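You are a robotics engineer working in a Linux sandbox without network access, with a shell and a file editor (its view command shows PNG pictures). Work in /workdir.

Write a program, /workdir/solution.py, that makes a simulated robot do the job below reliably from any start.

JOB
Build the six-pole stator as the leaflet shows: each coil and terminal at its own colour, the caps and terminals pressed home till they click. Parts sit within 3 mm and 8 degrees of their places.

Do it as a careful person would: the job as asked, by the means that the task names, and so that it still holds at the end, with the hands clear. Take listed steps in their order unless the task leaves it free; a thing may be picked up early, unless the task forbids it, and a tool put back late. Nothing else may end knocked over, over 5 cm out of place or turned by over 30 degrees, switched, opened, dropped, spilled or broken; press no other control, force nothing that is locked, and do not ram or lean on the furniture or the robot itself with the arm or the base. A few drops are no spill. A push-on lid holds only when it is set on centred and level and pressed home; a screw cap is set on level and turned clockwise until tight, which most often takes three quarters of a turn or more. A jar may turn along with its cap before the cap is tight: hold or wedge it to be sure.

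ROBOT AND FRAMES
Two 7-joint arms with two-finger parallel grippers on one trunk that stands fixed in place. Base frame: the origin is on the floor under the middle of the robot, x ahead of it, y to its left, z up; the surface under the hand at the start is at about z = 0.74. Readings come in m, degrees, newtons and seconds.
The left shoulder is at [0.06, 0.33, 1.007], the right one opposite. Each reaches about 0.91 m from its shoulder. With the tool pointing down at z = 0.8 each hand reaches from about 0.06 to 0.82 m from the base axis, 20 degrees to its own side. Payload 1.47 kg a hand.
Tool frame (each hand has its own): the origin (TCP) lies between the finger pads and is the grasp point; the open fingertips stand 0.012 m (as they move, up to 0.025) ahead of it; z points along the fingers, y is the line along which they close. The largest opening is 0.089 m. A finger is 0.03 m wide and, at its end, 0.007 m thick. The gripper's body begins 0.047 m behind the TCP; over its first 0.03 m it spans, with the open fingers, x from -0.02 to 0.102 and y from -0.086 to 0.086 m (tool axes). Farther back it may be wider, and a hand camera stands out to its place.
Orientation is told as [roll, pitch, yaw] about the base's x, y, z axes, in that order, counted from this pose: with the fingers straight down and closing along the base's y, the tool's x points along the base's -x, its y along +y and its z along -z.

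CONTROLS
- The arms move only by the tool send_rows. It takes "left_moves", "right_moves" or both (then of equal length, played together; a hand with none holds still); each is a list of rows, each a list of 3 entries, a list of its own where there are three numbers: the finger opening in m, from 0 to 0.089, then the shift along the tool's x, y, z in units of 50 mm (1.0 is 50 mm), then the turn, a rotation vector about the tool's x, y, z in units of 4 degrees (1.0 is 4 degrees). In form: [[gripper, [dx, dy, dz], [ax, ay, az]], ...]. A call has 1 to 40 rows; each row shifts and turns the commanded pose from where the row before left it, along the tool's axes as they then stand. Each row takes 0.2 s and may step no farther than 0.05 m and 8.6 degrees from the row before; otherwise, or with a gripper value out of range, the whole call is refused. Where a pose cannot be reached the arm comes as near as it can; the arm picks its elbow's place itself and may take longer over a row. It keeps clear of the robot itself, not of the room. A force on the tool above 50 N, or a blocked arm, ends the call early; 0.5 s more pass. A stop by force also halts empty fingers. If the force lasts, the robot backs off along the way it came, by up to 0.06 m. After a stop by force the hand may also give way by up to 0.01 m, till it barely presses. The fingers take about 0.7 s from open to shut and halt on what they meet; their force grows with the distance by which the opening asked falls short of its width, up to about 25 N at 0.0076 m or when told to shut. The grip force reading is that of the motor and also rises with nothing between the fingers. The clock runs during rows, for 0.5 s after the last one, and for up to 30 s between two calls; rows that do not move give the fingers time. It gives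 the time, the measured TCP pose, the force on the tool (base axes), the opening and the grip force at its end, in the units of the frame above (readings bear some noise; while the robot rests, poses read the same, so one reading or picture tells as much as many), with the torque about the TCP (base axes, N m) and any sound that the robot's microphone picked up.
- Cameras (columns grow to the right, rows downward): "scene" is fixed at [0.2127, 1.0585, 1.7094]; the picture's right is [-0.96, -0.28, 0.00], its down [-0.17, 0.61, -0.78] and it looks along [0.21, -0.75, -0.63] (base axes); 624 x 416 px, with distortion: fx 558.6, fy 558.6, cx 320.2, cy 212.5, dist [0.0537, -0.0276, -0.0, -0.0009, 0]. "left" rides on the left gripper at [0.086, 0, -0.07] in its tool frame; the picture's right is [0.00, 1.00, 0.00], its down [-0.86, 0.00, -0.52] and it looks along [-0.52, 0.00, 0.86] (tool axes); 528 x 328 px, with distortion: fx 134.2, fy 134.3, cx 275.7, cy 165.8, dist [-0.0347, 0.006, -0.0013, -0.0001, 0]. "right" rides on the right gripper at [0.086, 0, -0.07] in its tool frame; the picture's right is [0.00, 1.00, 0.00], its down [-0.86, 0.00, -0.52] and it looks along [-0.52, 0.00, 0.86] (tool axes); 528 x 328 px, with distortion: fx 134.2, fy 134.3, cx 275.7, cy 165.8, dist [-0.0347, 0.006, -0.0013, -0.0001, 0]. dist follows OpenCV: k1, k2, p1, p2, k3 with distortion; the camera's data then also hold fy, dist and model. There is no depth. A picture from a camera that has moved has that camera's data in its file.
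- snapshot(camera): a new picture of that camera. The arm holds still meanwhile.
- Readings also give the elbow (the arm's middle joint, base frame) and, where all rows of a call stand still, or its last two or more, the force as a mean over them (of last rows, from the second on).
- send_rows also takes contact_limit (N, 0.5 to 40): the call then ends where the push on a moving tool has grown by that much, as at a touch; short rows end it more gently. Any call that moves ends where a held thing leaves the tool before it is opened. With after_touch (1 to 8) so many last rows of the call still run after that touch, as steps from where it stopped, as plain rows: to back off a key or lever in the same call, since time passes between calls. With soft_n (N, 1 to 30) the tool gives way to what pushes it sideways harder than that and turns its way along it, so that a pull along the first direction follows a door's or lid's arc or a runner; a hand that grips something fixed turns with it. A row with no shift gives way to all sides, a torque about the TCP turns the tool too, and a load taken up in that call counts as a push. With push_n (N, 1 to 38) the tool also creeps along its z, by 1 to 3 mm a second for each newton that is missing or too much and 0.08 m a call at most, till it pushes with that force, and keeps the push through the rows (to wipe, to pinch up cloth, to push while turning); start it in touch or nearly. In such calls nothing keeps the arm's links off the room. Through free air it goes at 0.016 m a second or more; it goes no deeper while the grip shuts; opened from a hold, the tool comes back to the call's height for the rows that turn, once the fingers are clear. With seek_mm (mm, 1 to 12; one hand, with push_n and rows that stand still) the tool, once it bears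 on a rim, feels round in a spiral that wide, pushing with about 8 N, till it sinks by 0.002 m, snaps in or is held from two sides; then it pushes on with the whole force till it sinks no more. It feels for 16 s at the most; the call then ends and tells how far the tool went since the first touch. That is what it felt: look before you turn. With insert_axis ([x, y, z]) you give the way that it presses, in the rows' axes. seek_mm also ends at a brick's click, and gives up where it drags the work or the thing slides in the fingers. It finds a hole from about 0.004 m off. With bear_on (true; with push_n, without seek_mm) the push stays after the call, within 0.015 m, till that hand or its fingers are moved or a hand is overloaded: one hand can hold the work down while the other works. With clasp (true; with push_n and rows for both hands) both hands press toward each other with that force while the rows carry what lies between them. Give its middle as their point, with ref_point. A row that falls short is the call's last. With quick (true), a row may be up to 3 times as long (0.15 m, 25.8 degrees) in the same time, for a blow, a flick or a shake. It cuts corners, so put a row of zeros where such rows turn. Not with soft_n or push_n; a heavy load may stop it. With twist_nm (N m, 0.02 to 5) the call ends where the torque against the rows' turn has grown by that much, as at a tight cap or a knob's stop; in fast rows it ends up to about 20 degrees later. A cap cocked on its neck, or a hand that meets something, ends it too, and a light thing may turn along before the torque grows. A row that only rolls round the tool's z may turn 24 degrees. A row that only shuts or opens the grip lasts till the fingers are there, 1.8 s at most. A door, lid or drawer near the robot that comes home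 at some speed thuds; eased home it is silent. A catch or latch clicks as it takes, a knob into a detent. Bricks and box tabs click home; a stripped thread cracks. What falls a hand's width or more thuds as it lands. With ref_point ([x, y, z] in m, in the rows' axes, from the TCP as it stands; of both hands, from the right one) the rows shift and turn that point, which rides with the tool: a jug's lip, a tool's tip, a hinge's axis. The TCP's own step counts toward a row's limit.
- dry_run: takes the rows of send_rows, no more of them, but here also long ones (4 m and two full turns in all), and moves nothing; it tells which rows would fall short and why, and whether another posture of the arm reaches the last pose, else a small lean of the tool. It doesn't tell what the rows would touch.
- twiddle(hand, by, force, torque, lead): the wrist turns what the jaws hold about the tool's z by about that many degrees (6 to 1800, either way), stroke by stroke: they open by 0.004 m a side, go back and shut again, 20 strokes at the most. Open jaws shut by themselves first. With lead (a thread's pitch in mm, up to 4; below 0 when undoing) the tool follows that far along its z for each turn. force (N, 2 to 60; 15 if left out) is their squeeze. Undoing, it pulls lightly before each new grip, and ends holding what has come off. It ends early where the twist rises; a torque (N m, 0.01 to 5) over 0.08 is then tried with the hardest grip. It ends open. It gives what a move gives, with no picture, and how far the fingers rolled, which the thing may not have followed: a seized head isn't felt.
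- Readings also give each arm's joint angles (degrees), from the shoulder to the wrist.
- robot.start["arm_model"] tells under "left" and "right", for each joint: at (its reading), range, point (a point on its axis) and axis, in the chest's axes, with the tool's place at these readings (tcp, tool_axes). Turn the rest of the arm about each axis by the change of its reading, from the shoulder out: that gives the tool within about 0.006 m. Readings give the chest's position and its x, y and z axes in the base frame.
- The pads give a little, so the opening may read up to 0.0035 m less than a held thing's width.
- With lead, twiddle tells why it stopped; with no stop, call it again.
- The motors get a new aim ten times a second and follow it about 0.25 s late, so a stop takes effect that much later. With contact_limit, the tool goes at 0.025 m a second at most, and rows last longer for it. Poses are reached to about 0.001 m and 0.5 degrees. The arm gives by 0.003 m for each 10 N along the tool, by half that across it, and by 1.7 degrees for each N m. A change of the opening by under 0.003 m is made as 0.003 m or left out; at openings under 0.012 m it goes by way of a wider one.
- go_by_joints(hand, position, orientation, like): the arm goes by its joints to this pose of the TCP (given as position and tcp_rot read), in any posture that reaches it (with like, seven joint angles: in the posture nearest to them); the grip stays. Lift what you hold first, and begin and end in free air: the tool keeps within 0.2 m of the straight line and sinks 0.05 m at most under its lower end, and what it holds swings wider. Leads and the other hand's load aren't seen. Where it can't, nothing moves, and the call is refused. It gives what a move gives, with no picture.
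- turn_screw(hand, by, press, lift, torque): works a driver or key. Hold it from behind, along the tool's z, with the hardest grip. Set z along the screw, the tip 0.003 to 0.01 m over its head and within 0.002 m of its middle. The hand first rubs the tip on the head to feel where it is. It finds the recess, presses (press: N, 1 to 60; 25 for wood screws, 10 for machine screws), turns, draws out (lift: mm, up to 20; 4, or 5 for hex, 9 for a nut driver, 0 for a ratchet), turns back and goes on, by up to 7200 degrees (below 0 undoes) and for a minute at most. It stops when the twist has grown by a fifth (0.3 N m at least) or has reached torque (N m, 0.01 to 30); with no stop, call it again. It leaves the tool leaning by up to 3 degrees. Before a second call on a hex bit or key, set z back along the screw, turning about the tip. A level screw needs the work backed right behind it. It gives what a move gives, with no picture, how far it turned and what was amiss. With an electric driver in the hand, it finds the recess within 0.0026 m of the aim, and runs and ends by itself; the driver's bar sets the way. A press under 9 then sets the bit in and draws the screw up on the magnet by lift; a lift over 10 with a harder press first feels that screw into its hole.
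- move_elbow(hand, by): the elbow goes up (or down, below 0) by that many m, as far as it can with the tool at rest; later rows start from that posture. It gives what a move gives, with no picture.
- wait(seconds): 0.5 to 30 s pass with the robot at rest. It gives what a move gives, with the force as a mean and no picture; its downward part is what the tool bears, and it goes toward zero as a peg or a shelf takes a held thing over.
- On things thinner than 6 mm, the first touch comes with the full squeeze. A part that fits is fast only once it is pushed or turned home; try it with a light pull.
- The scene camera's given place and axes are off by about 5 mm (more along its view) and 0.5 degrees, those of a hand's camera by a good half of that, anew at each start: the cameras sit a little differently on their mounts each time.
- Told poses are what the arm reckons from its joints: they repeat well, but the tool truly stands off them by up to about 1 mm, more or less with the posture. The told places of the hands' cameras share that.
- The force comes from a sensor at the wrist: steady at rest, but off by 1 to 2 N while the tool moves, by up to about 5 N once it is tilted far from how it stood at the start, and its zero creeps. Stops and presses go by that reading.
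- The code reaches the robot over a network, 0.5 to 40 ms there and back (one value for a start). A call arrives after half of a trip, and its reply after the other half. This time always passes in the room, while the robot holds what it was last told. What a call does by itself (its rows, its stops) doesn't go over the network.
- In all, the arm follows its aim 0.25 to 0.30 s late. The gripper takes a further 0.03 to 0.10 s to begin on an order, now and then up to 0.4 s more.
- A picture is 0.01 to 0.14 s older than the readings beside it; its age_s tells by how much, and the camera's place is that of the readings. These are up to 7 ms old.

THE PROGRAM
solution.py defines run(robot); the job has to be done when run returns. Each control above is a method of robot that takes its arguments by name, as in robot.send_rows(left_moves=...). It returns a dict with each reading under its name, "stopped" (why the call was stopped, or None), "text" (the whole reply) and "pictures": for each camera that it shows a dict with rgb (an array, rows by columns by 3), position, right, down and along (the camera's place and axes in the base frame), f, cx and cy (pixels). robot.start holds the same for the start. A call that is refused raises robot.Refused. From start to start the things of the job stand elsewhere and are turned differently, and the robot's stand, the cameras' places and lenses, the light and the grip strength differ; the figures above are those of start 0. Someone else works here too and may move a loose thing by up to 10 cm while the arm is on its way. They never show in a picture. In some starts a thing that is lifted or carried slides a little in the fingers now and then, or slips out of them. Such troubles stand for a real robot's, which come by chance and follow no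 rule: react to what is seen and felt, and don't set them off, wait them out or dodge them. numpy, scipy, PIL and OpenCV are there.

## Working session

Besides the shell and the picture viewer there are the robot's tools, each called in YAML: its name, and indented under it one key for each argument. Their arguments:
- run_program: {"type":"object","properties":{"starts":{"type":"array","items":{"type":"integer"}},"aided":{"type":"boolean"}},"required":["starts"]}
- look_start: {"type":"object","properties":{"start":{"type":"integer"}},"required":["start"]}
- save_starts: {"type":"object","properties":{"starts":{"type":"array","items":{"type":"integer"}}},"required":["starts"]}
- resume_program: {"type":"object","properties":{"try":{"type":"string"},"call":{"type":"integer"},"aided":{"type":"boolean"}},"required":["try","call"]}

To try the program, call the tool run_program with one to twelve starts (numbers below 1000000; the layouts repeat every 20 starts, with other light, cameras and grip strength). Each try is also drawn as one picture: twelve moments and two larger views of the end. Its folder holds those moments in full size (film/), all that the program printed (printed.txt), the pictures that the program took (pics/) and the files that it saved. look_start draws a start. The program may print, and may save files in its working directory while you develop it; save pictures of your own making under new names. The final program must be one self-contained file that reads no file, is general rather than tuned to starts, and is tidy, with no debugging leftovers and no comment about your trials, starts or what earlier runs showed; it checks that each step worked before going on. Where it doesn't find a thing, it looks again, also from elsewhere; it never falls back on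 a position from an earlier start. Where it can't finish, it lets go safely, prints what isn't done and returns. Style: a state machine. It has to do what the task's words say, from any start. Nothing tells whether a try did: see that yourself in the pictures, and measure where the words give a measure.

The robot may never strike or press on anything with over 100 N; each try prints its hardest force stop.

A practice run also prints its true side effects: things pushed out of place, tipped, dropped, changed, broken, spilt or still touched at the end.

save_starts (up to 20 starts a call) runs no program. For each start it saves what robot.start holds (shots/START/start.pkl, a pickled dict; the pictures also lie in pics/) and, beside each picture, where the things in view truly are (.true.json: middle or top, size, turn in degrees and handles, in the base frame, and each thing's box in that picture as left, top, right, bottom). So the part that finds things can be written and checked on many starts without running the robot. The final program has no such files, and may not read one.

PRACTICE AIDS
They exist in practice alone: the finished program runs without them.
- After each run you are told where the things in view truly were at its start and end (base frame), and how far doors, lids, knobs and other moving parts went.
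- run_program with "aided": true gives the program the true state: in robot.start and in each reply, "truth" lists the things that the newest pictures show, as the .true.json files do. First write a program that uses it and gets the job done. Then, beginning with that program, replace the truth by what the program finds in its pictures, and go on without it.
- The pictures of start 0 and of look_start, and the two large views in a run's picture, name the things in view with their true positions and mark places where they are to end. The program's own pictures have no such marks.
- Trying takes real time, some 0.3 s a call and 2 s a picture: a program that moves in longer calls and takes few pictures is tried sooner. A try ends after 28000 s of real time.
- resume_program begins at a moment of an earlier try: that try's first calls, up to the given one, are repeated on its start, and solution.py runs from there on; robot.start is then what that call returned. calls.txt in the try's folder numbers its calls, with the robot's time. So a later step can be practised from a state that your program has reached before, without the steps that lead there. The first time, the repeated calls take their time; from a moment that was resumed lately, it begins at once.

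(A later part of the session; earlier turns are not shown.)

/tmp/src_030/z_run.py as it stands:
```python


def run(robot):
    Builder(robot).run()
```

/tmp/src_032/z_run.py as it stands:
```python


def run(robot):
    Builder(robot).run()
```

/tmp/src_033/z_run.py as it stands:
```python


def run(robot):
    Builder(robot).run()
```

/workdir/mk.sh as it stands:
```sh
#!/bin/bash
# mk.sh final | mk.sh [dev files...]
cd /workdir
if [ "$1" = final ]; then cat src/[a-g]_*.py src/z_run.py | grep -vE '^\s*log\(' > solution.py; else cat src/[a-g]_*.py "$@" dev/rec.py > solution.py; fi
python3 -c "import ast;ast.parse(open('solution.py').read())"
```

```bash
cd /workdir && ./mk.sh final && wc -l solution.py && sed -n 1,300p solution.py
```

```text
1823 solution.py
"""Builds the six-pole stator: coils, wedges, ring, caps and terminals, in the leaflet's order."""
import contextlib
import functools
import heapq
import itertools
from collections import Counter, namedtuple

import cv2
import numpy as np
from scipy import ndimage, spatial
from scipy.spatial.transform import Rotation

MM = 1e-3
UP = np.array([0.0, 0.0, 1.0])


# ------------------------------------------------------------------ poses (4 x 4 matrices)

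def shift(x=0.0, y=0.0, z=0.0):
    pose = np.eye(4)
    pose[:3, 3] = x, y, z
    return pose


def spin(vector):
    """The turn by a rotation vector in radians."""
    pose = np.eye(4)
    pose[:3, :3] = cv2.Rodrigues(np.asarray(vector, float))[0]
    return pose


def turn(axis, degrees):
    return spin(np.eye(3)['xyz'.index(axis)] * np.radians(degrees))


def rotvec(pose):
    return Rotation.from_matrix(pose[:3, :3]).as_rotvec()


def inverse(pose):
    back = np.eye(4)
    back[:3, :3] = pose[:3, :3].T
    back[:3, 3] = -pose[:3, :3].T @ pose[:3, 3]
    return back


def apply(pose, points):
    return np.asarray(points) @ pose[:3, :3].T + pose[:3, 3]


def raised(pose, by):
    return shift(z=by) @ pose


def at_height(pose, z):
    return raised(pose, z - pose[2, 3])


def heading(vector):
    return np.degrees(np.arctan2(vector[1], vector[0]))


def wrapped(degrees):
    return (degrees + 180) % 360 - 180


def apart(a, b):
    """Distance in m and angle in degrees between two poses."""
    return np.linalg.norm(a[:3, 3] - b[:3, 3]), np.degrees(np.linalg.norm(rotvec(inverse(a) @ b)))


def between(a, b, share):
    pose = a @ spin(rotvec(inverse(a) @ b) * share)
    pose[:3, 3] = a[:3, 3] + (b[:3, 3] - a[:3, 3]) * share
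    return pose


def steps_along(path, stride, angle):
    """Poses on the straight ways from each pose to the next, at most so many m and degrees apart."""
    steps = []
    for start, goal in zip(path, path[1:]):
        count = int(np.ceil(np.divide(apart(start, goal), (stride, angle)).max() - 1e-6))
        steps += [between(start, goal, (i + 1) / count) for i in range(count)]
    return steps


def unrolled(pose, like):
    """The pose, turned about its own z to come as near as it can to the other one."""
    local = like[:3, :3].T @ pose[:3, :3]
    return pose @ turn('z', heading((local[0, 0] + local[1, 1], local[0, 1] - local[1, 0])))


DOWN = turn('y', 180)


def tool_pose(position, angles):
    pose = shift(*position)
    pose[:3, :3] = Rotation.from_euler('xyz', angles, degrees=True).as_matrix()
    return pose @ DOWN


def straightened(tool):
    """The tool's pose with its lean taken out."""
    return shift(*tool[:3, 3]) @ unrolled(DOWN, tool)


def tool_angles(pose):
    return Rotation.from_matrix((pose @ DOWN)[:3, :3]).as_euler('xyz', degrees=True)


# ------------------------------------------------------------------ the arms

OPEN = 0.089
TABLE = 0.74
FINGER_REACH = ([0.0, 0.012, 0.02, 0.03, 0.04, 0.06, 0.089], [0.0248, 0.0255, 0.0257, 0.0254, 0.0246, 0.0216, 0.0126])


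def tip_ahead(opening):
    """How far the fingertips stand ahead of the TCP at this opening."""
    return float(np.interp(opening, *FINGER_REACH))


def wrist_of(tool):
    return tool[:3, 3] - 0.247 * tool[:3, 2]


class Chain:
    """The joints of one arm: tells which poses are in reach, and in which posture."""

    def __init__(self, start, side):
        model = start['arm_model'][side]
        chest = shift(*start['chest position'])
        chest[:3, :3] = np.array(start['chest axes']).T
        self.zero = np.radians(model['at'])
        self.axes = np.array(model['axis']) @ chest[:3, :3].T
        self.axes /= np.linalg.norm(self.axes, axis=1)[:, None]
        self.points = apply(chest, model['point'])
        self.limits = np.radians(model['range']) + np.radians([6, -6])
        self.limits[3] = np.radians([28, model['range'][3][1] - 3])
        self.tool = tool_pose(start[side + '_position'], start[side + '_tcp_rot'])
        self.shoulder = self.points[0]
        self.outward = np.sign(self.shoulder[1])
        self.sense = np.sign(self.axes[0, 2])

    def forward(self, joints):
        """The tool's pose, and each joint's axis and a point on it."""
        pose, axes, points = np.eye(4), [], []
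        for axis, point, angle in zip(self.axes, self.points, joints - self.zero):
            axes.append(pose[:3, :3] @ axis)
            points.append(pose[:3, :3] @ point + pose[:3, 3])
            step = spin(axis * angle)
            step[:3, 3] = point - step[:3, :3] @ point
            pose = pose @ step
        return pose @ self.tool, np.array(axes), np.array(points)

    def solve(self, goal, swivels=(0, 30, -30, 60, -60)):
        """Joint angles with the elbow high that reach the pose well within the limits, or None."""
        wrist = wrist_of(goal) - self.shoulder
        if np.linalg.norm(wrist) > 0.72:
            return None
        for swivel in swivels:
            joints = np.radians([self.sense * heading(wrist) - swivel, 15, swivel, 110, 0, 50, 0])
            joints[6] = rotvec(inverse(self.forward(joints)[0]) @ goal)[2] * self.sense
            joints = self.follow(joints, goal, np.array([1, 1, 0.05, 1, 1, 1, 1]))
            if joints is None:
                return None
            joints[6] = np.radians(wrapped(np.degrees(joints[6])))
            if self.allows(joints):
                return joints
        return None

    def follow(self, joints, goal, weight=np.ones(7)):
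        """The joint angles near the given ones that put the tool at the pose, or None."""
        for _ in range(30):
            pose, axes, points = self.forward(joints)
            error = np.r_[goal[:3, 3] - pose[:3, 3], 0.3 * pose[:3, :3] @ rotvec(inverse(pose) @ goal)]
            if np.linalg.norm(error) < 2e-4:
                return joints
            jacobian = np.c_[np.cross(axes, pose[:3, 3] - points), 0.3 * axes].T * weight
            step = weight * (jacobian.T @ np.linalg.solve(jacobian @ jacobian.T + 2e-4 * np.eye(6), error))
            joints = joints + step / max(1, np.abs(step).max() / 0.5)
        return None

    def allows(self, joints):
        return bool(np.all((joints > self.limits[:, 0]) & (joints < self.limits[:, 1])))


class Arm:
    """One arm with its gripper. `aim` is the commanded pose, `pose` the measured one; `sounds` counts what is heard."""

    def __init__(self, robot, side, sounds):
        self.robot, self.side, self.sounds = robot, side, sounds
        self.chain = Chain(robot.start, side)
        self.opening = OPEN
        self.note(robot.start)
        self.aim = self.pose

    def note(self, reply):
        def reading(name):
            return reply[f'{self.side}_{name}']
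        self.pose = tool_pose(reading('position'), reading('tcp_rot'))
        self.width, self.force = reading('width'), np.array(reading('contact_force'))
        self.joints = np.radians(reading('joint angles'))
        self.stopped, self.short = reply['stopped'], 'out of reach' in reply['text']
        heard = ' '.join(line for line in reply['text'].splitlines() if line.startswith('heard'))
        self.sounds.update(click=heard.count('snap') + heard.count('click'), pop=heard.count('pop'))

    def send(self, rows, **options):
        self.note(self.robot.send_rows(**{self.side + '_moves': rows}, **options))

    def rows_through(self, poses):
        steps = [inverse(a) @ b for a, b in zip([self.aim, *poses], poses)]
        return [[self.opening, (s[:3, 3] / 0.05).tolist(), (np.degrees(rotvec(s)) / 4).tolist()] for s in steps]

    def still(self, count):
        return [[self.opening, [0, 0, 0], [0, 0, 0]]] * count

    def can_follow(self, path):
        """Asks whether the arm would reach all these poses, one after the other."""
        rows = self.rows_through(path[::-1][::len(path) // 40 + 1][::-1])
        return 'fall short' not in self.robot.dry_run(**{self.side + '_moves': rows})['text']

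    def move(self, *goals, stride=0.035, angle=7.5, rest=1, **options):
        """Goes through the poses in straight lines. Tells whether the arm got through."""
        rows = self.rows_through(steps_along([self.aim, *goals], stride, angle)) + self.still(rest)
        self.aim = goals[-1]
        for first in range(0, len(rows), 40):
            self.send(rows[first:first + 40], **options)
            if self.stopped or self.short:
                self.aim = self.pose
                return False
        return True

    def feel(self, goal, limit, stride=0.002):
        """Goes straight to the pose, but stops at a touch. Tells whether it got there."""
        start = self.aim
        if self.move(goal, stride=stride, rest=0, contact_limit=limit):
            return True
        way = goal[:3, 3] - start[:3, 3]
        self.aim = between(start, goal, np.clip((self.pose[:3, 3] - start[:3, 3]) @ way / (way @ way), 0, 1))
        return False

    def push(self, force):
        """Bears down with that force. The arm yields aslant under it, so it steps aside from the side load that it feels."""
        aside = shift(*np.clip(0.5 * self.force[:2], -3, 3) * MM) @ self.aim
        if force <= 38:
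            return self.move(aside, rest=4, push_n=force)
        return self.move(raised(aside, 0.3 * MM * max(self.force[2] - force, -10)), rest=2)

    def trim(self):
        """In free air: makes up for a commanded pose that has drifted from the one reckoned here."""
        distance, degrees = apart(self.aim, self.pose)
        if distance > 0.6 * MM or degrees > 0.4:
            goal, self.aim = self.aim, self.pose
            self.move(goal)

    def grip(self, opening):
        self.opening = float(min(opening, OPEN))
        self.send(self.still(3))

    def twists_to(self, goal):
        """The two turns about the vertical that lead to the pose, first the one that suits the joints better."""
        twist = wrapped(heading(straightened(goal)[:3, 0]) - heading(straightened(self.aim)[:3, 0]))
        joints = self.chain.solve(goal)
        best = 0 if joints is None else self.chain.sense * np.degrees(joints - self.joints) @ (1, 0, 0, 0, -1, 0, -1)
        return sorted((twist, twist - np.copysign(360, twist)), key=lambda degrees: abs(degrees - best))

    def wound_up(self):
        """Whether the arm has wound itself into an awkward posture."""
        joints = self.chain.solve(self.aim)
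        return joints is not None and np.abs(self.joints - joints).max() > np.radians(45)

    def jump(self, goal):
        """Goes to the pose by the joints, in the elbow-up posture, if there is a way."""
        joints = self.chain.solve(goal)
        like = {} if joints is None else {'like': np.degrees(joints).tolist()}
        with contextlib.suppress(self.robot.Refused):
            self.note(self.robot.go_by_joints(hand=self.side, position=goal[:3, 3].tolist(),
                                              orientation=tool_angles(goal).tolist(), **like))
        self.aim = self.pose


# ------------------------------------------------------------------ what the things look like

# Tints are (red - green, blue - green), in logarithms relative to the mat. Each colour is a line between
# two tints, how far from that line it may lie, and its range of brightness.
COLOURS = {
    'mat': ((0, 0), (0.02, -0.01), 0.1, -0.8, 0.4),
    'dark': ((0.08, -0.05), (0.35, -0.2), 0.17, -4, -0.45),
    'grey': ((0.16, -0.11), (0.28, -0.22), 0.09, -1.5, 0.7),
    'white': ((0.17, -0.15), (0.27, -0.23), 0.09, -0.15, 2),
    'cream': ((0.25, -0.38), (0.32, -0.58), 0.11, -0.7, 1),
    'wood': ((0.43, -0.43), (0.52, -0.6), 0.11, -0.9, 0.7),
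    'brass': ((0.27, -0.42), (0.45, -1.2), 0.22, -1.1, 1),
    'track': ((0.45, -0.33), (0.75, -0.56), 0.14, -1, 0.8),
    'wire': ((0.6, -0.2), (1.15, -0.35), 0.26, -2, 0),
    'red': ((0.85, -0.23), (2.5, -0.3), 0.27, -2.2, 0.4),
    'green': ((-0.15, -0.48), (-1, -0.95), 0.22, -1.7, 0.5),
    'yellow': ((0.4, -0.9), (0.5, -2.5), 0.22, -1.3, 0.9),
}
```

```bash
cd /workdir && sed -n 300,760p solution.py
```

```text
}

# A convex solid in mm. `crisp`: its edges show in pictures. `upper`: the top's outline, if it tapers.
Prism = namedtuple('Prism', 'colour outline bottom top crisp upper', defaults=(True, None))


class Shape:
    """A rigid form made of prisms, with lines (outline, height) drawn on it."""

    def __init__(self, prisms, lines=(), spacing=2.0):
        self.hulls, self.planes, self.colours = [], [], [list(COLOURS).index(p.colour) for p in prisms]
        edges, triangles, owners = [], [], []
        for number, prism in enumerate(prisms):
            low = np.insert(np.array(prism.outline, float), 2, prism.bottom, axis=1) * MM
            high = np.insert(np.array(prism.outline if prism.upper is None else prism.upper, float), 2, prism.top, axis=1) * MM
            next_low, next_high = np.roll(low, -1, 0), np.roll(high, -1, 0)
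            side, up = unit(np.cross(next_low - low, high - low)), np.tile(UP, (len(low), 1))
            self.hulls.append(np.r_[low, high])
            self.planes.append(np.r_[np.c_[side, -(side * low).sum(1)], [[*UP, -high[0, 2]], [*-UP, low[0, 2]]]])
            triangles += [*zip(low, next_low, high), *zip(next_low, next_high, high),
                          *((high.mean(0), a, b) for a, b in zip(high, next_high)),
                          *((low.mean(0), b, a) for a, b in zip(low, next_low))]
            owners += [number] * 4 * len(low)
            if prism.crisp:
                edges += [*zip(low, next_low, side, -up), *zip(high, next_high, side, up),
                          *zip(low, high, side, np.roll(side, 1, 0))]
        for outline, height in lines:
            points = np.insert(np.array(outline, float), 2, height, axis=1) * MM
            edges += [(a, b, UP, UP) for a, b in zip(points, points[1:])]
        self.corners = np.concatenate(self.hulls)
        self.centre = (self.corners.min(0) + self.corners.max(0)) / 2
        self.radius = np.linalg.norm(self.corners - self.centre, axis=1).max()
        self.sample_faces(np.array(triangles), np.array(self.colours)[owners], spacing * MM)
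        if edges:
            self.sample_edges(np.array(edges), max(1.2, spacing / 2) * MM)

    def sample_faces(self, triangles, colours, spacing):
        spans = triangles[:, 1:] - triangles[:, :1]
        normals = np.cross(spans[:, 0], spans[:, 1])
        areas = np.cumsum(np.linalg.norm(normals, axis=1) / 2)
        which = np.searchsorted(areas, np.arange(spacing ** 2 / 2, areas[-1], spacing ** 2))
        shares = np.arange(len(which))[:, None] * [0.75488, 0.56984] % 1
        shares = np.where(shares.sum(1, keepdims=True) > 1, 1 - shares, shares)
        points, normals = triangles[which, 0] + (spans[which] * shares[..., None]).sum(1), unit(normals[which])
        bare = self.gap(points + 0.1 * MM * normals) > 0
        self.points, self.normals, self.paint, self.patch = points[bare], normals[bare], colours[which][bare], spacing ** 2

    def sample_edges(self, edges, spacing):
        lengths = np.linalg.norm(edges[:, 1] - edges[:, 0], axis=1)
        counts = np.maximum(1, ((lengths - 1.6 * MM) / spacing).astype(int) + 1)
        start, end, first, second = np.repeat(edges, counts, 0).transpose(1, 0, 2)
        along = np.concatenate([np.arange(count) - (count - 1) / 2 for count in counts])[:, None] * spacing
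        self.edge_ways, self.edge_faces = unit(end - start), np.stack([first, second], 1)
        self.edge_points = (start + end) / 2 + along * self.edge_ways
        bend = (first * second).sum(1)
        self.edge_sharp = (bend < 0.9) | (bend > 0.99999)

    def gap(self, points):
        """About how far each point is from the form; below zero inside."""
        return np.min([(planes[:, :3] @ points.T + planes[:, 3:]).max(0) for planes in self.planes], axis=0)

    def entry(self, eye, rays):
        """How far each ray from the eye goes till it meets the form, and which colour it meets."""
        depths, colours = np.full(len(rays), np.inf), np.zeros(len(rays), int)
        for hull, planes, colour in zip(self.hulls, self.planes, self.colours):
            near = within_ball(rays, hull.mean(0) - eye, np.linalg.norm(hull - hull.mean(0), axis=1).max())
            rates = planes[:, :3] @ rays[near].T + 1e-12
            steps = -(planes[:, :3] @ eye + planes[:, 3] + 2e-5)[:, None] / rates
            enter, leave = np.where(rates < 0, steps, 0).max(0), np.where(rates > 0, steps, np.inf).min(0)
            hit = (enter > 0) & (enter < leave) & (enter < depths[near])
            depths[near[hit]], colours[near[hit]] = enter[hit], colour
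        return depths, colours

    def edges_seen_from(self, eye):
        sight = self.edge_points - eye
        facing = ((self.edge_faces * sight[:, None]).sum(2) < 0).sum(1)
        shown = np.flatnonzero((facing == 1) | ((facing == 2) & self.edge_sharp))
        return shown[self.entry(eye, unit(sight[shown]))[0] > np.linalg.norm(sight[shown], axis=1) - 0.3 * MM]


def unit(vectors):
    return vectors / np.linalg.norm(vectors, axis=-1, keepdims=True)


def within_ball(rays, way, radius):
    """The numbers of the rays that pass through a ball."""
    slack = way @ way - radius ** 2
    return np.flatnonzero(rays @ way > np.sqrt(slack)) if slack > 0 else np.arange(len(rays))


def box(x0, x1, y0, y1=None):
    y0, y1 = (-y0, y0) if y1 is None else sorted((y0, y1))
    return [(x0, y0), (x1, y0), (x1, y1), (x0, y1)]


def arc(radius, first, last, count):
    angles = np.radians(np.linspace(first, last, count))
    return radius * np.c_[np.cos(angles), np.sin(angles)]


def disc(radius, centre=(0, 0), count=24):
    return arc(radius, 0, 360, count + 1)[:-1] + centre


def turned(outline, degrees):
    return np.array(outline, float) @ turn('z', degrees)[:2, :2].T


def closed(outline):
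    return np.r_[outline, outline[:1]]


def sector(inner, outer, first, last):
    return np.r_[arc(outer, first, last, 3), arc(inner, last, first, 2)]


MARKS = {30: 'red', 90: 'yellow', 150: 'green', 210: 'red', 270: 'yellow', 330: 'green'}
SOCKETS = {210: 'red', 180: 'green', 150: 'yellow'}
STUDS = (0, 112, -112)


def housing_shape():
    prisms, lines = [], [(arc(28, 0, 360, 49), 6)]
    cheek = np.array([(59.1, 4.9), (81.2, 13), (79.4, 21.6), (76.6, 30), (59.1, 23.2)])
    for angle, colour in MARKS.items():
        walls = (cheek, cheek[::-1] * (1, -1), [(67.3, -7.9), (81.2, -13), (82.3, 0), (81.2, 13), (67.3, 7.9)],
                 turned([(62.8, -9.4), (81.4, -12.3), (82.3, 0), (81.4, 12.3), (62.8, 9.4)], 30))
        prisms += [Prism('grey', turned(wall, angle), 0, 51.15, False) for wall in walls]
        prisms += [Prism('grey', sector(28.5, 68, angle + a, angle + a + 30), 0, 5.95, False) for a in (0, 30)]
        prisms.append(Prism(colour, sector(68.3, 82.3, angle - 9, angle + 9), 51, 51.25, False))
        lines.append((closed(np.r_[arc(67.75, angle - 9, angle + 9, 5), arc(82.4, angle + 9, angle - 9, 5)]), 51.25))
        lines += [(arc(radius, angle + 11, angle + 49, 10), 51.2) for radius in (73.4, 82.3)]
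        lines += [(turned([(67.3, 7.9 * s), (59.1, 4.9 * s), (59.1, 15 * s)], angle), 51.2) for s in (1, -1)]
    for angle in STUDS:
        place = turned((76, 0), angle)
        prisms += [Prism('grey', disc(5.5, place), 51.2, 75), Prism('grey', disc(2.5, place), 75, 90.5)]
    return Shape(prisms, lines, 4)


def coil_shape(colour):
    return Shape([Prism(colour, box(-7.9, 7.9, 9.8), 53.4, 68),
                  Prism('dark', box(10, 11.5, 17), 0, 54.4), Prism('dark', box(-11.5, -10, 17), 0, 54.4),
                  Prism('grey', [(-17, -14), (-11.5, -17), (-11.5, 17), (-17, 14)], 11, 45),
                  Prism('grey', [(11.5, -4.6), (19.9, -7.6), (19.9, 7.6), (11.5, 4.6)], 11, 45),
                  Prism('wire', box(-10, 10, 15.5), 4, 50.4, False), Prism('wire', box(-10, 10, 12), 1, 53.9, False)])


def wedge_shape():
    return Shape([Prism('cream', box(-6.9, 6.9, 3.8), 54, 67.5),
                  Prism('cream', [(-11.2, -3.75), (6.25, -13.8), (9, -9.2), (9, 9.2), (6.25, 13.8), (-11.2, 3.75)], 0, 54)])


def ring_shape():
    prisms = [Prism('dark', sector(44.5, 62, a, a + 20), 0, 9, False) for a in range(-170, 190, 20)]
    prisms += [Prism('track', sector(46.5, 59.8, a, a + 20), 9, 9.4, False) for a in range(-130, 130, 20)]
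    prisms += [Prism(colour, disc(8.6, turned((52.9, 0), angle)), 9, 14) for angle, colour in SOCKETS.items()]
    lines = [(arc(radius + side, -130, 130, 60), 9.4) for radius in (47.4, 52.9, 58.4) for side in (-1.4, 1.4)]
    ear = np.r_[[(62, -8.2)], arc(8.2, -90, 90, 9) + (76, 0), [(62, 8.2)]]
    for angle in STUDS:
        prisms.append(Prism('dark', turned(ear, angle), 0, 9, False))
        lines += [(turned(ear, angle), 9), (turned(closed(disc(3.2, (76, 0), 12)), angle), 9)]
    return Shape(prisms, lines, 3)


def cap_shape():
    return Shape([Prism('white', disc(7.5), 0, 13), Prism('white', disc(7.5), 13, 15, upper=disc(5.6)),
                  Prism('dark', disc(2.7, count=8), -0.05, 1, False)], spacing=1.3)


def terminal_shape(colour):
    return Shape([Prism('brass', disc(2.4, count=16), 0, 12), Prism(colour, disc(7), 12, 32),
                  Prism('brass', disc(3.5, count=16), 32, 37)], spacing=1.3)


HOLES = (-42, 0, 42)


def block_shape():
    tabs = [Prism('grey', box(-11, 11, 60 * s, 82 * s), 0, 4, False) for s in (1, -1)]
    return Shape([Prism('wood', box(-14, 14, 60), 0, 18)] + tabs, [(closed(disc(3, (0, y), 12)), 18) for y in HOLES], 3)


def leaflet_shape():
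    return Shape([Prism('white', box(0, 190, 212), 0, 262, False, box(136, 138, 212))], spacing=12)


@functools.lru_cache(maxsize=None)
def hand_shape(opening):
    """The gripper with its camera and wrist, in the tool's frame, for an opening in mm."""
    half, tip = opening / 2, tip_ahead(opening * MM) / MM
    prisms = [Prism('white', box(-30, 30, 62), -120, -47, False), Prism('white', box(30, 114, 30), -115, -47, False),
              Prism('white', disc(48, count=8), -100, -77, False), Prism('white', disc(55, count=8), -300, -100, False),
              Prism('dark', box(-62, -30, 25), -150, -75, False)]
    for s in (1, -1):
        prisms += [Prism('dark', box(-15, 15, s * half, s * (half + 7.2)), tip - 40, tip, False),
                   Prism('dark', box(-8, 8, s * half, s * (half + 14)), tip - 40, tip - 11, False),
                   Prism('dark', box(-12, 12, s * half, s * (half + 18)), tip - 53, tip - 39, False),
                   Prism('dark', box(-14, 14, s * half, s * (half + 36)), -77, tip - 50, False)]
    return Shape(prisms, spacing=18)


# ------------------------------------------------------------------ seeing

class Thing:
    """Something on the mat: its kind, colour, form and pose. One that may lie anyhow keeps the views that show it."""

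    def __init__(self, kind, colour, pose):
        self.kind, self.colour, self.pose, self.views = kind, colour, pose, []
        self.shape = shape_of(kind, colour)

    @property
    def centre(self):
        return apply(self.pose, self.shape.centre)


@functools.lru_cache(maxsize=None)
def shape_of(kind, colour):
    maker = {'housing': housing_shape, 'coil': coil_shape, 'wedge': wedge_shape, 'ring': ring_shape, 'cap': cap_shape,
             'terminal': terminal_shape, 'block': block_shape, 'leaflet': leaflet_shape}[kind]
    return maker(colour) if colour else maker()


def nudge(change):
    """The pose for a small change: three shifts and a rotation vector."""
    return shift(*change[:3]) @ spin(change[3:])


def camera_pose(picture):
    pose = shift(*picture['position'])
    pose[:3, :3] = Rotation.from_matrix(np.c_[picture['right'], picture['down'], picture['along']]).as_matrix()
    return pose


class Camera:
    """A hand's camera: its lens, its told mount, and the error of that mount once it is measured."""

    def __init__(self, picture, tool):
        self.focal = np.array([picture['f'], picture.get('fy', picture['f'])])
        self.middle = np.array([picture['cx'], picture['cy']])
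        self.lens = np.array(picture.get('dist', np.zeros(5)), float)
        self.height, self.width = picture['rgb'].shape[:2]
        self.mount, self.error = inverse(tool) @ camera_pose(picture), np.zeros(6)
        target = (np.mgrid[:self.height, :self.width][::-1].reshape(2, -1).T - self.middle) / self.focal
        flat = target
        for _ in range(12):
            flat = flat + target - self.distort(flat)
        self.rays = unit(np.insert(flat, 2, 1, axis=1))
        self.field = np.abs(flat).max(0)
        self.mat = self.mat_colour(picture['rgb'])

    @staticmethod
    def mat_colour(rgb):
        """The logarithm of the mat's colour: it is the bluest large area in sight."""
        logs = np.log(cv2.blur(rgb, (5, 5))[::3, ::3].reshape(-1, 3) + 6.0)
        blueness = logs[:, 2] - logs[:, 0]
        return np.median(logs[blueness > np.percentile(blueness, 95) - 0.15], axis=0)

    def suits(self, rgb):
        """For each colour, how well each pixel suits it, from 0 to 1."""
        red, green, blue = np.log(rgb.reshape(-1, 3).T + 6) - self.mat[:, None].astype(np.float32)
        redness, blueness, brightness, suits = red - green, blue - green, (red + green + blue) / 3, []
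        for (x0, y0), (x1, y1), radius, darkest, brightest in COLOURS.values():
            x, y, dx, dy = redness - x0, blueness - y0, x1 - x0, y1 - y0
            share = np.clip((x * dx + y * dy) / (dx * dx + dy * dy), 0, 1)
            off = ((x - share * dx) ** 2 + (y - share * dy) ** 2) / radius ** 2
            off += (brightness - np.clip(brightness, darkest, brightest)) ** 2 / 0.15 ** 2
            suits.append(1 / (1 + off * off * off))
        return np.array(suits)

    def distort(self, flat):
        k1, k2, p1, p2, k3 = self.lens
        x, y = flat[..., 0], flat[..., 1]
        r2 = x * x + y * y
        gain = 1 + r2 * (k1 + r2 * (k2 + r2 * k3)) + 2 * p1 * y + 2 * p2 * x
        return np.stack([x * gain + p2 * r2, y * gain + p1 * r2], -1)

    def pixels(self, points):
        """Column and row of points given in the camera's frame."""
        flat = points[..., :2] / np.maximum(points[..., 2:], 1e-4)
        return self.distort(np.clip(flat, -1.1 * self.field, 1.1 * self.field)) * self.focal + self.middle

    def cells(self, points):
        """The numbers of the pixels that show the points; the picture's rim stands for all outside it."""
        pixels = np.clip(self.pixels(points) + 0.5, 0, (self.width - 1, self.height - 1)).astype(int)
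        return pixels[..., 1] * self.width + pixels[..., 0]


class View:
    """One picture, with how well each pixel suits each colour."""

    def __init__(self, camera, picture, opening):
        self.camera, self.told, self.slack = camera, camera_pose(picture), np.zeros(6)
        self.tool = self.told @ inverse(camera.mount)
        self.rgb = picture['rgb'].astype(np.float32)
        suits = camera.suits(self.rgb)
        self.rewards = (1.25 * suits - 0.25 - 0.75 * suits[0] * (1 - suits)).astype(np.float16)
        self.drawings, self.screens = {}, None
        cells, _, _ = self.draw(hand_shape(round(opening / MM)), self.tool)
        covered = np.pad(np.zeros((camera.height - 2, camera.width - 2), np.uint8), 1, constant_values=1)
        covered.flat[cells] = 1
        self.covered = cv2.dilate(covered, np.ones((5, 5), np.uint8)).ravel() > 0
        self.hide_behind([])

    @property
    def pose(self):
        return self.told @ nudge(self.camera.error + self.slack)

    def draw(self, shape, pose):
        """The pixels that a form covers, with its depth and colour there."""
        seen = inverse(self.pose) @ pose
        cells = within_ball(self.camera.rays, apply(seen, shape.centre), shape.radius)
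        depths, colours = shape.entry(inverse(seen)[:3, 3], self.camera.rays[cells] @ seen[:3, :3])
        hit = np.isfinite(depths)
        return cells[hit], depths[hit].astype(np.float32), colours[hit].astype(np.uint8)

    def hide_behind(self, things):
        """From now on, what lies behind these things or behind the hand doesn't count, nor do the colours that they explain."""
        poses = [thing.pose for thing in things]
        if self.screens is not None and len(poses) == len(self.screens) and all(a is b for a, b in zip(poses, self.screens)):
            return
        self.screens, depth = poses, np.full(len(self.covered), 9, np.float32)
        self.explained = np.zeros(len(depth), np.float32)
        for thing in things:
            if thing not in self.drawings or self.drawings[thing][0] is not thing.pose:
                self.drawings[thing] = (thing.pose, *self.draw(thing.shape, thing.pose))
            _, cells, depths, colours = self.drawings[thing]
            front = depths < depth[cells]
            depth[cells[front]] = depths[front]
            self.explained[cells[front]] = 0.85 * np.maximum(self.rewards[colours[front], cells[front]], 0)
        self.depth = cv2.erode(depth.reshape(self.rgb.shape[:2]), np.ones((3, 3), np.uint8)).ravel() + 3 * MM
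        self.depth[self.covered] = 0

    def rewards_of(self, shape, poses, every):
        """For each pose and each patch of the form's surface: its reward and its visible area, in pixels."""
        seen = inverse(self.pose) @ poses
        turns = seen[:, :3, :3].transpose(0, 2, 1)
        points, normals = shape.points[::every] @ turns + seen[:, None, :3, 3], shape.normals[::every] @ turns
        cells, distances = self.camera.cells(points), np.sqrt(np.einsum('...i,...i', points, points))
        facing = np.maximum(-np.einsum('...i,...i', points, normals), 0) * (distances < self.depth[cells])
        areas = facing / distances ** 3 * (shape.patch * every * self.camera.focal[0] ** 2)
        return areas * (self.rewards[shape.paint[::every], cells] - self.explained[cells]), areas

    def share_shown(self, thing):
        """How much of the side that the thing turns to the camera is in the picture and not hidden."""
        seen = inverse(self.pose) @ thing.pose
        points = apply(seen, thing.shape.points)
        points = points[(points * (thing.shape.normals @ seen[:3, :3].T)).sum(1) < 0]
        return np.mean(np.linalg.norm(points, axis=1) < self.depth[self.camera.cells(points)])

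    def edges(self, thing, reach):
        """Finds a thing's edges within `reach` pixels of where its pose puts them.

        Gives the edge points in the camera's frame, how far each lies from the edge found (pixels),
        how that changes as the point moves, and a weight.
        """
        seen = inverse(self.pose) @ thing.pose
        shown = thing.shape.edges_seen_from(inverse(seen)[:3, 3])
        points = apply(seen, thing.shape.edge_points[shown])
        pixels = self.camera.pixels(points)
        ways = self.camera.pixels(points + MM * thing.shape.edge_ways[shown] @ seen[:3, :3].T) - pixels
        lengths = np.linalg.norm(ways, axis=1)
        good = (np.linalg.norm(points, axis=1) < self.depth[self.camera.cells(points)]) & (lengths > 0.2)
        points, pixels, ways, lengths = points[good], pixels[good], unit(ways[good]), lengths[good]
        if len(points) == 0:
            return points, lengths, points, lengths
        across, steps = ways[:, ::-1] * (-1, 1), np.arange(-reach - 0.75, reach + 0.76, 0.25)
        lines = [(pixels + side * ways)[:, None] + steps[:, None] * across[:, None] for side in (-0.5, 0.5)]
        profile = sum(cv2.remap(self.rgb, line.astype(np.float32), None, cv2.INTER_CUBIC) for line in lines) / 2
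        slope, steps = np.linalg.norm(profile[:, 4:] - profile[:, :-4], axis=2), steps[3:-3]
        peaks = np.where((slope[:, 1:-1] >= slope[:, :-2]) & (slope[:, 1:-1] > slope[:, 2:]), slope[:, 1:-1], 0)
        best, rows = (peaks * np.exp(-0.5 * (steps / (0.6 * reach)) ** 2)).argmax(1), np.arange(len(points))
        before, peak, after = (slope[rows, best + i] for i in range(3))
        found = steps[best] + 0.125 * (before - after) / np.minimum(before - 2 * peak + after, -1e-6)
        weights = np.clip((peaks[rows, best] - 8) / 25, 0, 1) * np.sqrt(np.minimum(lengths, 1))
        rates = np.stack([((self.camera.pixels(points + step) - pixels) * across).sum(1) for step in np.eye(3) * 1e-5], 1) / 1e-5
        return points, -np.where(weights > 0, found, 0), rates, weights


def freedom(shifts, turns):
    """How far a pose may be off along and about each axis, from mm and degrees."""
    return np.r_[np.array(shifts) * MM, np.radians(turns)]


def likeness(views, shape, poses, every=1):
    """The summed reward of each pose, and the area that it is summed over."""
    return sum(np.sum(view.rewards_of(shape, np.array(poses), every), axis=2) for view in views)


def climb(views, shape, pose, spread, every=1, frame=np.eye(4)):
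    """The pose nearby whose colours suit the pictures best. `spread` holds along and about the frame's axes."""
    random, scale = np.random.default_rng(0), 1.0
    while scale > 0.12:
        changes = random.normal(size=(10, 6)) * spread * scale
        changes = np.r_[np.zeros((1, 6)), changes, -changes]
        centre, moves = apply(pose, shape.centre), np.tile(np.eye(4), (len(changes), 1, 1))
        moves[:, :3, :3] = Rotation.from_rotvec(changes[:, 3:] @ frame[:3, :3].T).as_matrix()
        moves[:, :3, 3] = centre - moves[:, :3, :3] @ centre + changes[:, :3] @ frame[:3, :3].T
        rewards, areas = likeness(views, shape, moves @ pose, every)
        pose = moves[rewards.argmax()] @ pose
        scale *= 0.9 if rewards.max() - rewards[0] > 0.02 * areas[0] else 0.5
    return pose


def adjust(views, loose, others=(), reaches=(2.5, 2, 1.5, 1.2), mounts=False):
    """Moves things till their edges lie on those in the pictures.

    `loose` lists (thing, frame, freedom): each thing moves along and about its frame's axes, about as far as
    its freedom says. With `mounts`, the camera of the views is corrected too. Tells what share of each
    thing's edges was found.
    """
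    size = 6 * (len(loose) + len(views) + 1)
    slack = freedom([0.4] * 3, [0.08] * 3) * (1 if len(views) > 1 else 1e-3)
    mount = freedom([3] * 3, [0.3] * 3) * (1 if mounts else 1e-4)
    prior = np.concatenate([spread for _, _, spread in loose] + [slack] * len(views) + [mount]) ** -2.0
    starts, state, camera = [thing.pose for thing, _, _ in loose], np.zeros(size), views[0].camera
    error = camera.error
    for view in views:
        view.slack = np.zeros(6)
    for reach in reaches:
        blocks, misses, weights, owners = [], [], [], []
        for v, view in enumerate(views):
            for t, (thing, frame, _) in enumerate(loose):
                view.hide_behind([other for other in [*others, *(entry[0] for entry in loose)] if other is not thing])
                points, miss, rates, weight = view.edges(thing, reach)
                local = inverse(frame) @ view.pose
                local_rates = rates @ local[:3, :3].T
                block = np.zeros((len(points), size // 6, 6))
                block[:, t] = np.c_[local_rates, np.cross(apply(local, points), local_rates)]
                block[:, len(loose) + v] = block[:, -1] = -np.c_[rates, np.cross(points, rates)]
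                blocks.append(block.reshape(-1, size))
                misses.append(miss), weights.append(weight), owners.append(np.full(len(miss), t))
        jacobian, miss, weight, owner = (np.concatenate(rows) for rows in (blocks, misses, weights, owners))
        step = np.zeros(size)
        for _ in range(6):
            weighted = jacobian.T * (weight / (1 + ((miss + jacobian @ step) / (0.25 * reach)) ** 2) / 0.6 ** 2)
            step = -np.linalg.solve(weighted @ jacobian + np.diag(prior), weighted @ miss + prior * state)
        state += step
        changes = state.reshape(-1, 6)
        for (thing, frame, _), start, change in zip(loose, starts, changes):
            thing.pose = frame @ nudge(change) @ inverse(frame) @ start
        for view, change in zip(views, changes[len(loose):]):
            view.slack = change.copy()
        camera.error = error + changes[-1]
    found = (np.abs(miss + jacobian @ step) < 0.5) & (weight > 0.1)
    return [found[owner == t].sum() / max((owner == t).sum(), 10) for t in range(len(loose))]


def best_fit(views, thing, poses, frame, spread, others, reaches=(2.5, 2, 1.5, 1.2)):
    """Fits the thing's edges from each of the poses and keeps the best. Tells what share of them was found."""
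    results = []
    for pose in poses:
        thing.pose = pose
        results.append((adjust(views, [(thing, frame, spread)], others, reaches)[0], thing.pose))
    share, thing.pose = max(results, key=lambda result: result[0])
    return share


# ------------------------------------------------------------------ finding things

BENCH = ((0.16, -0.72), (0.98, 0.72))
ROUND = ('cap', 'terminal')
```

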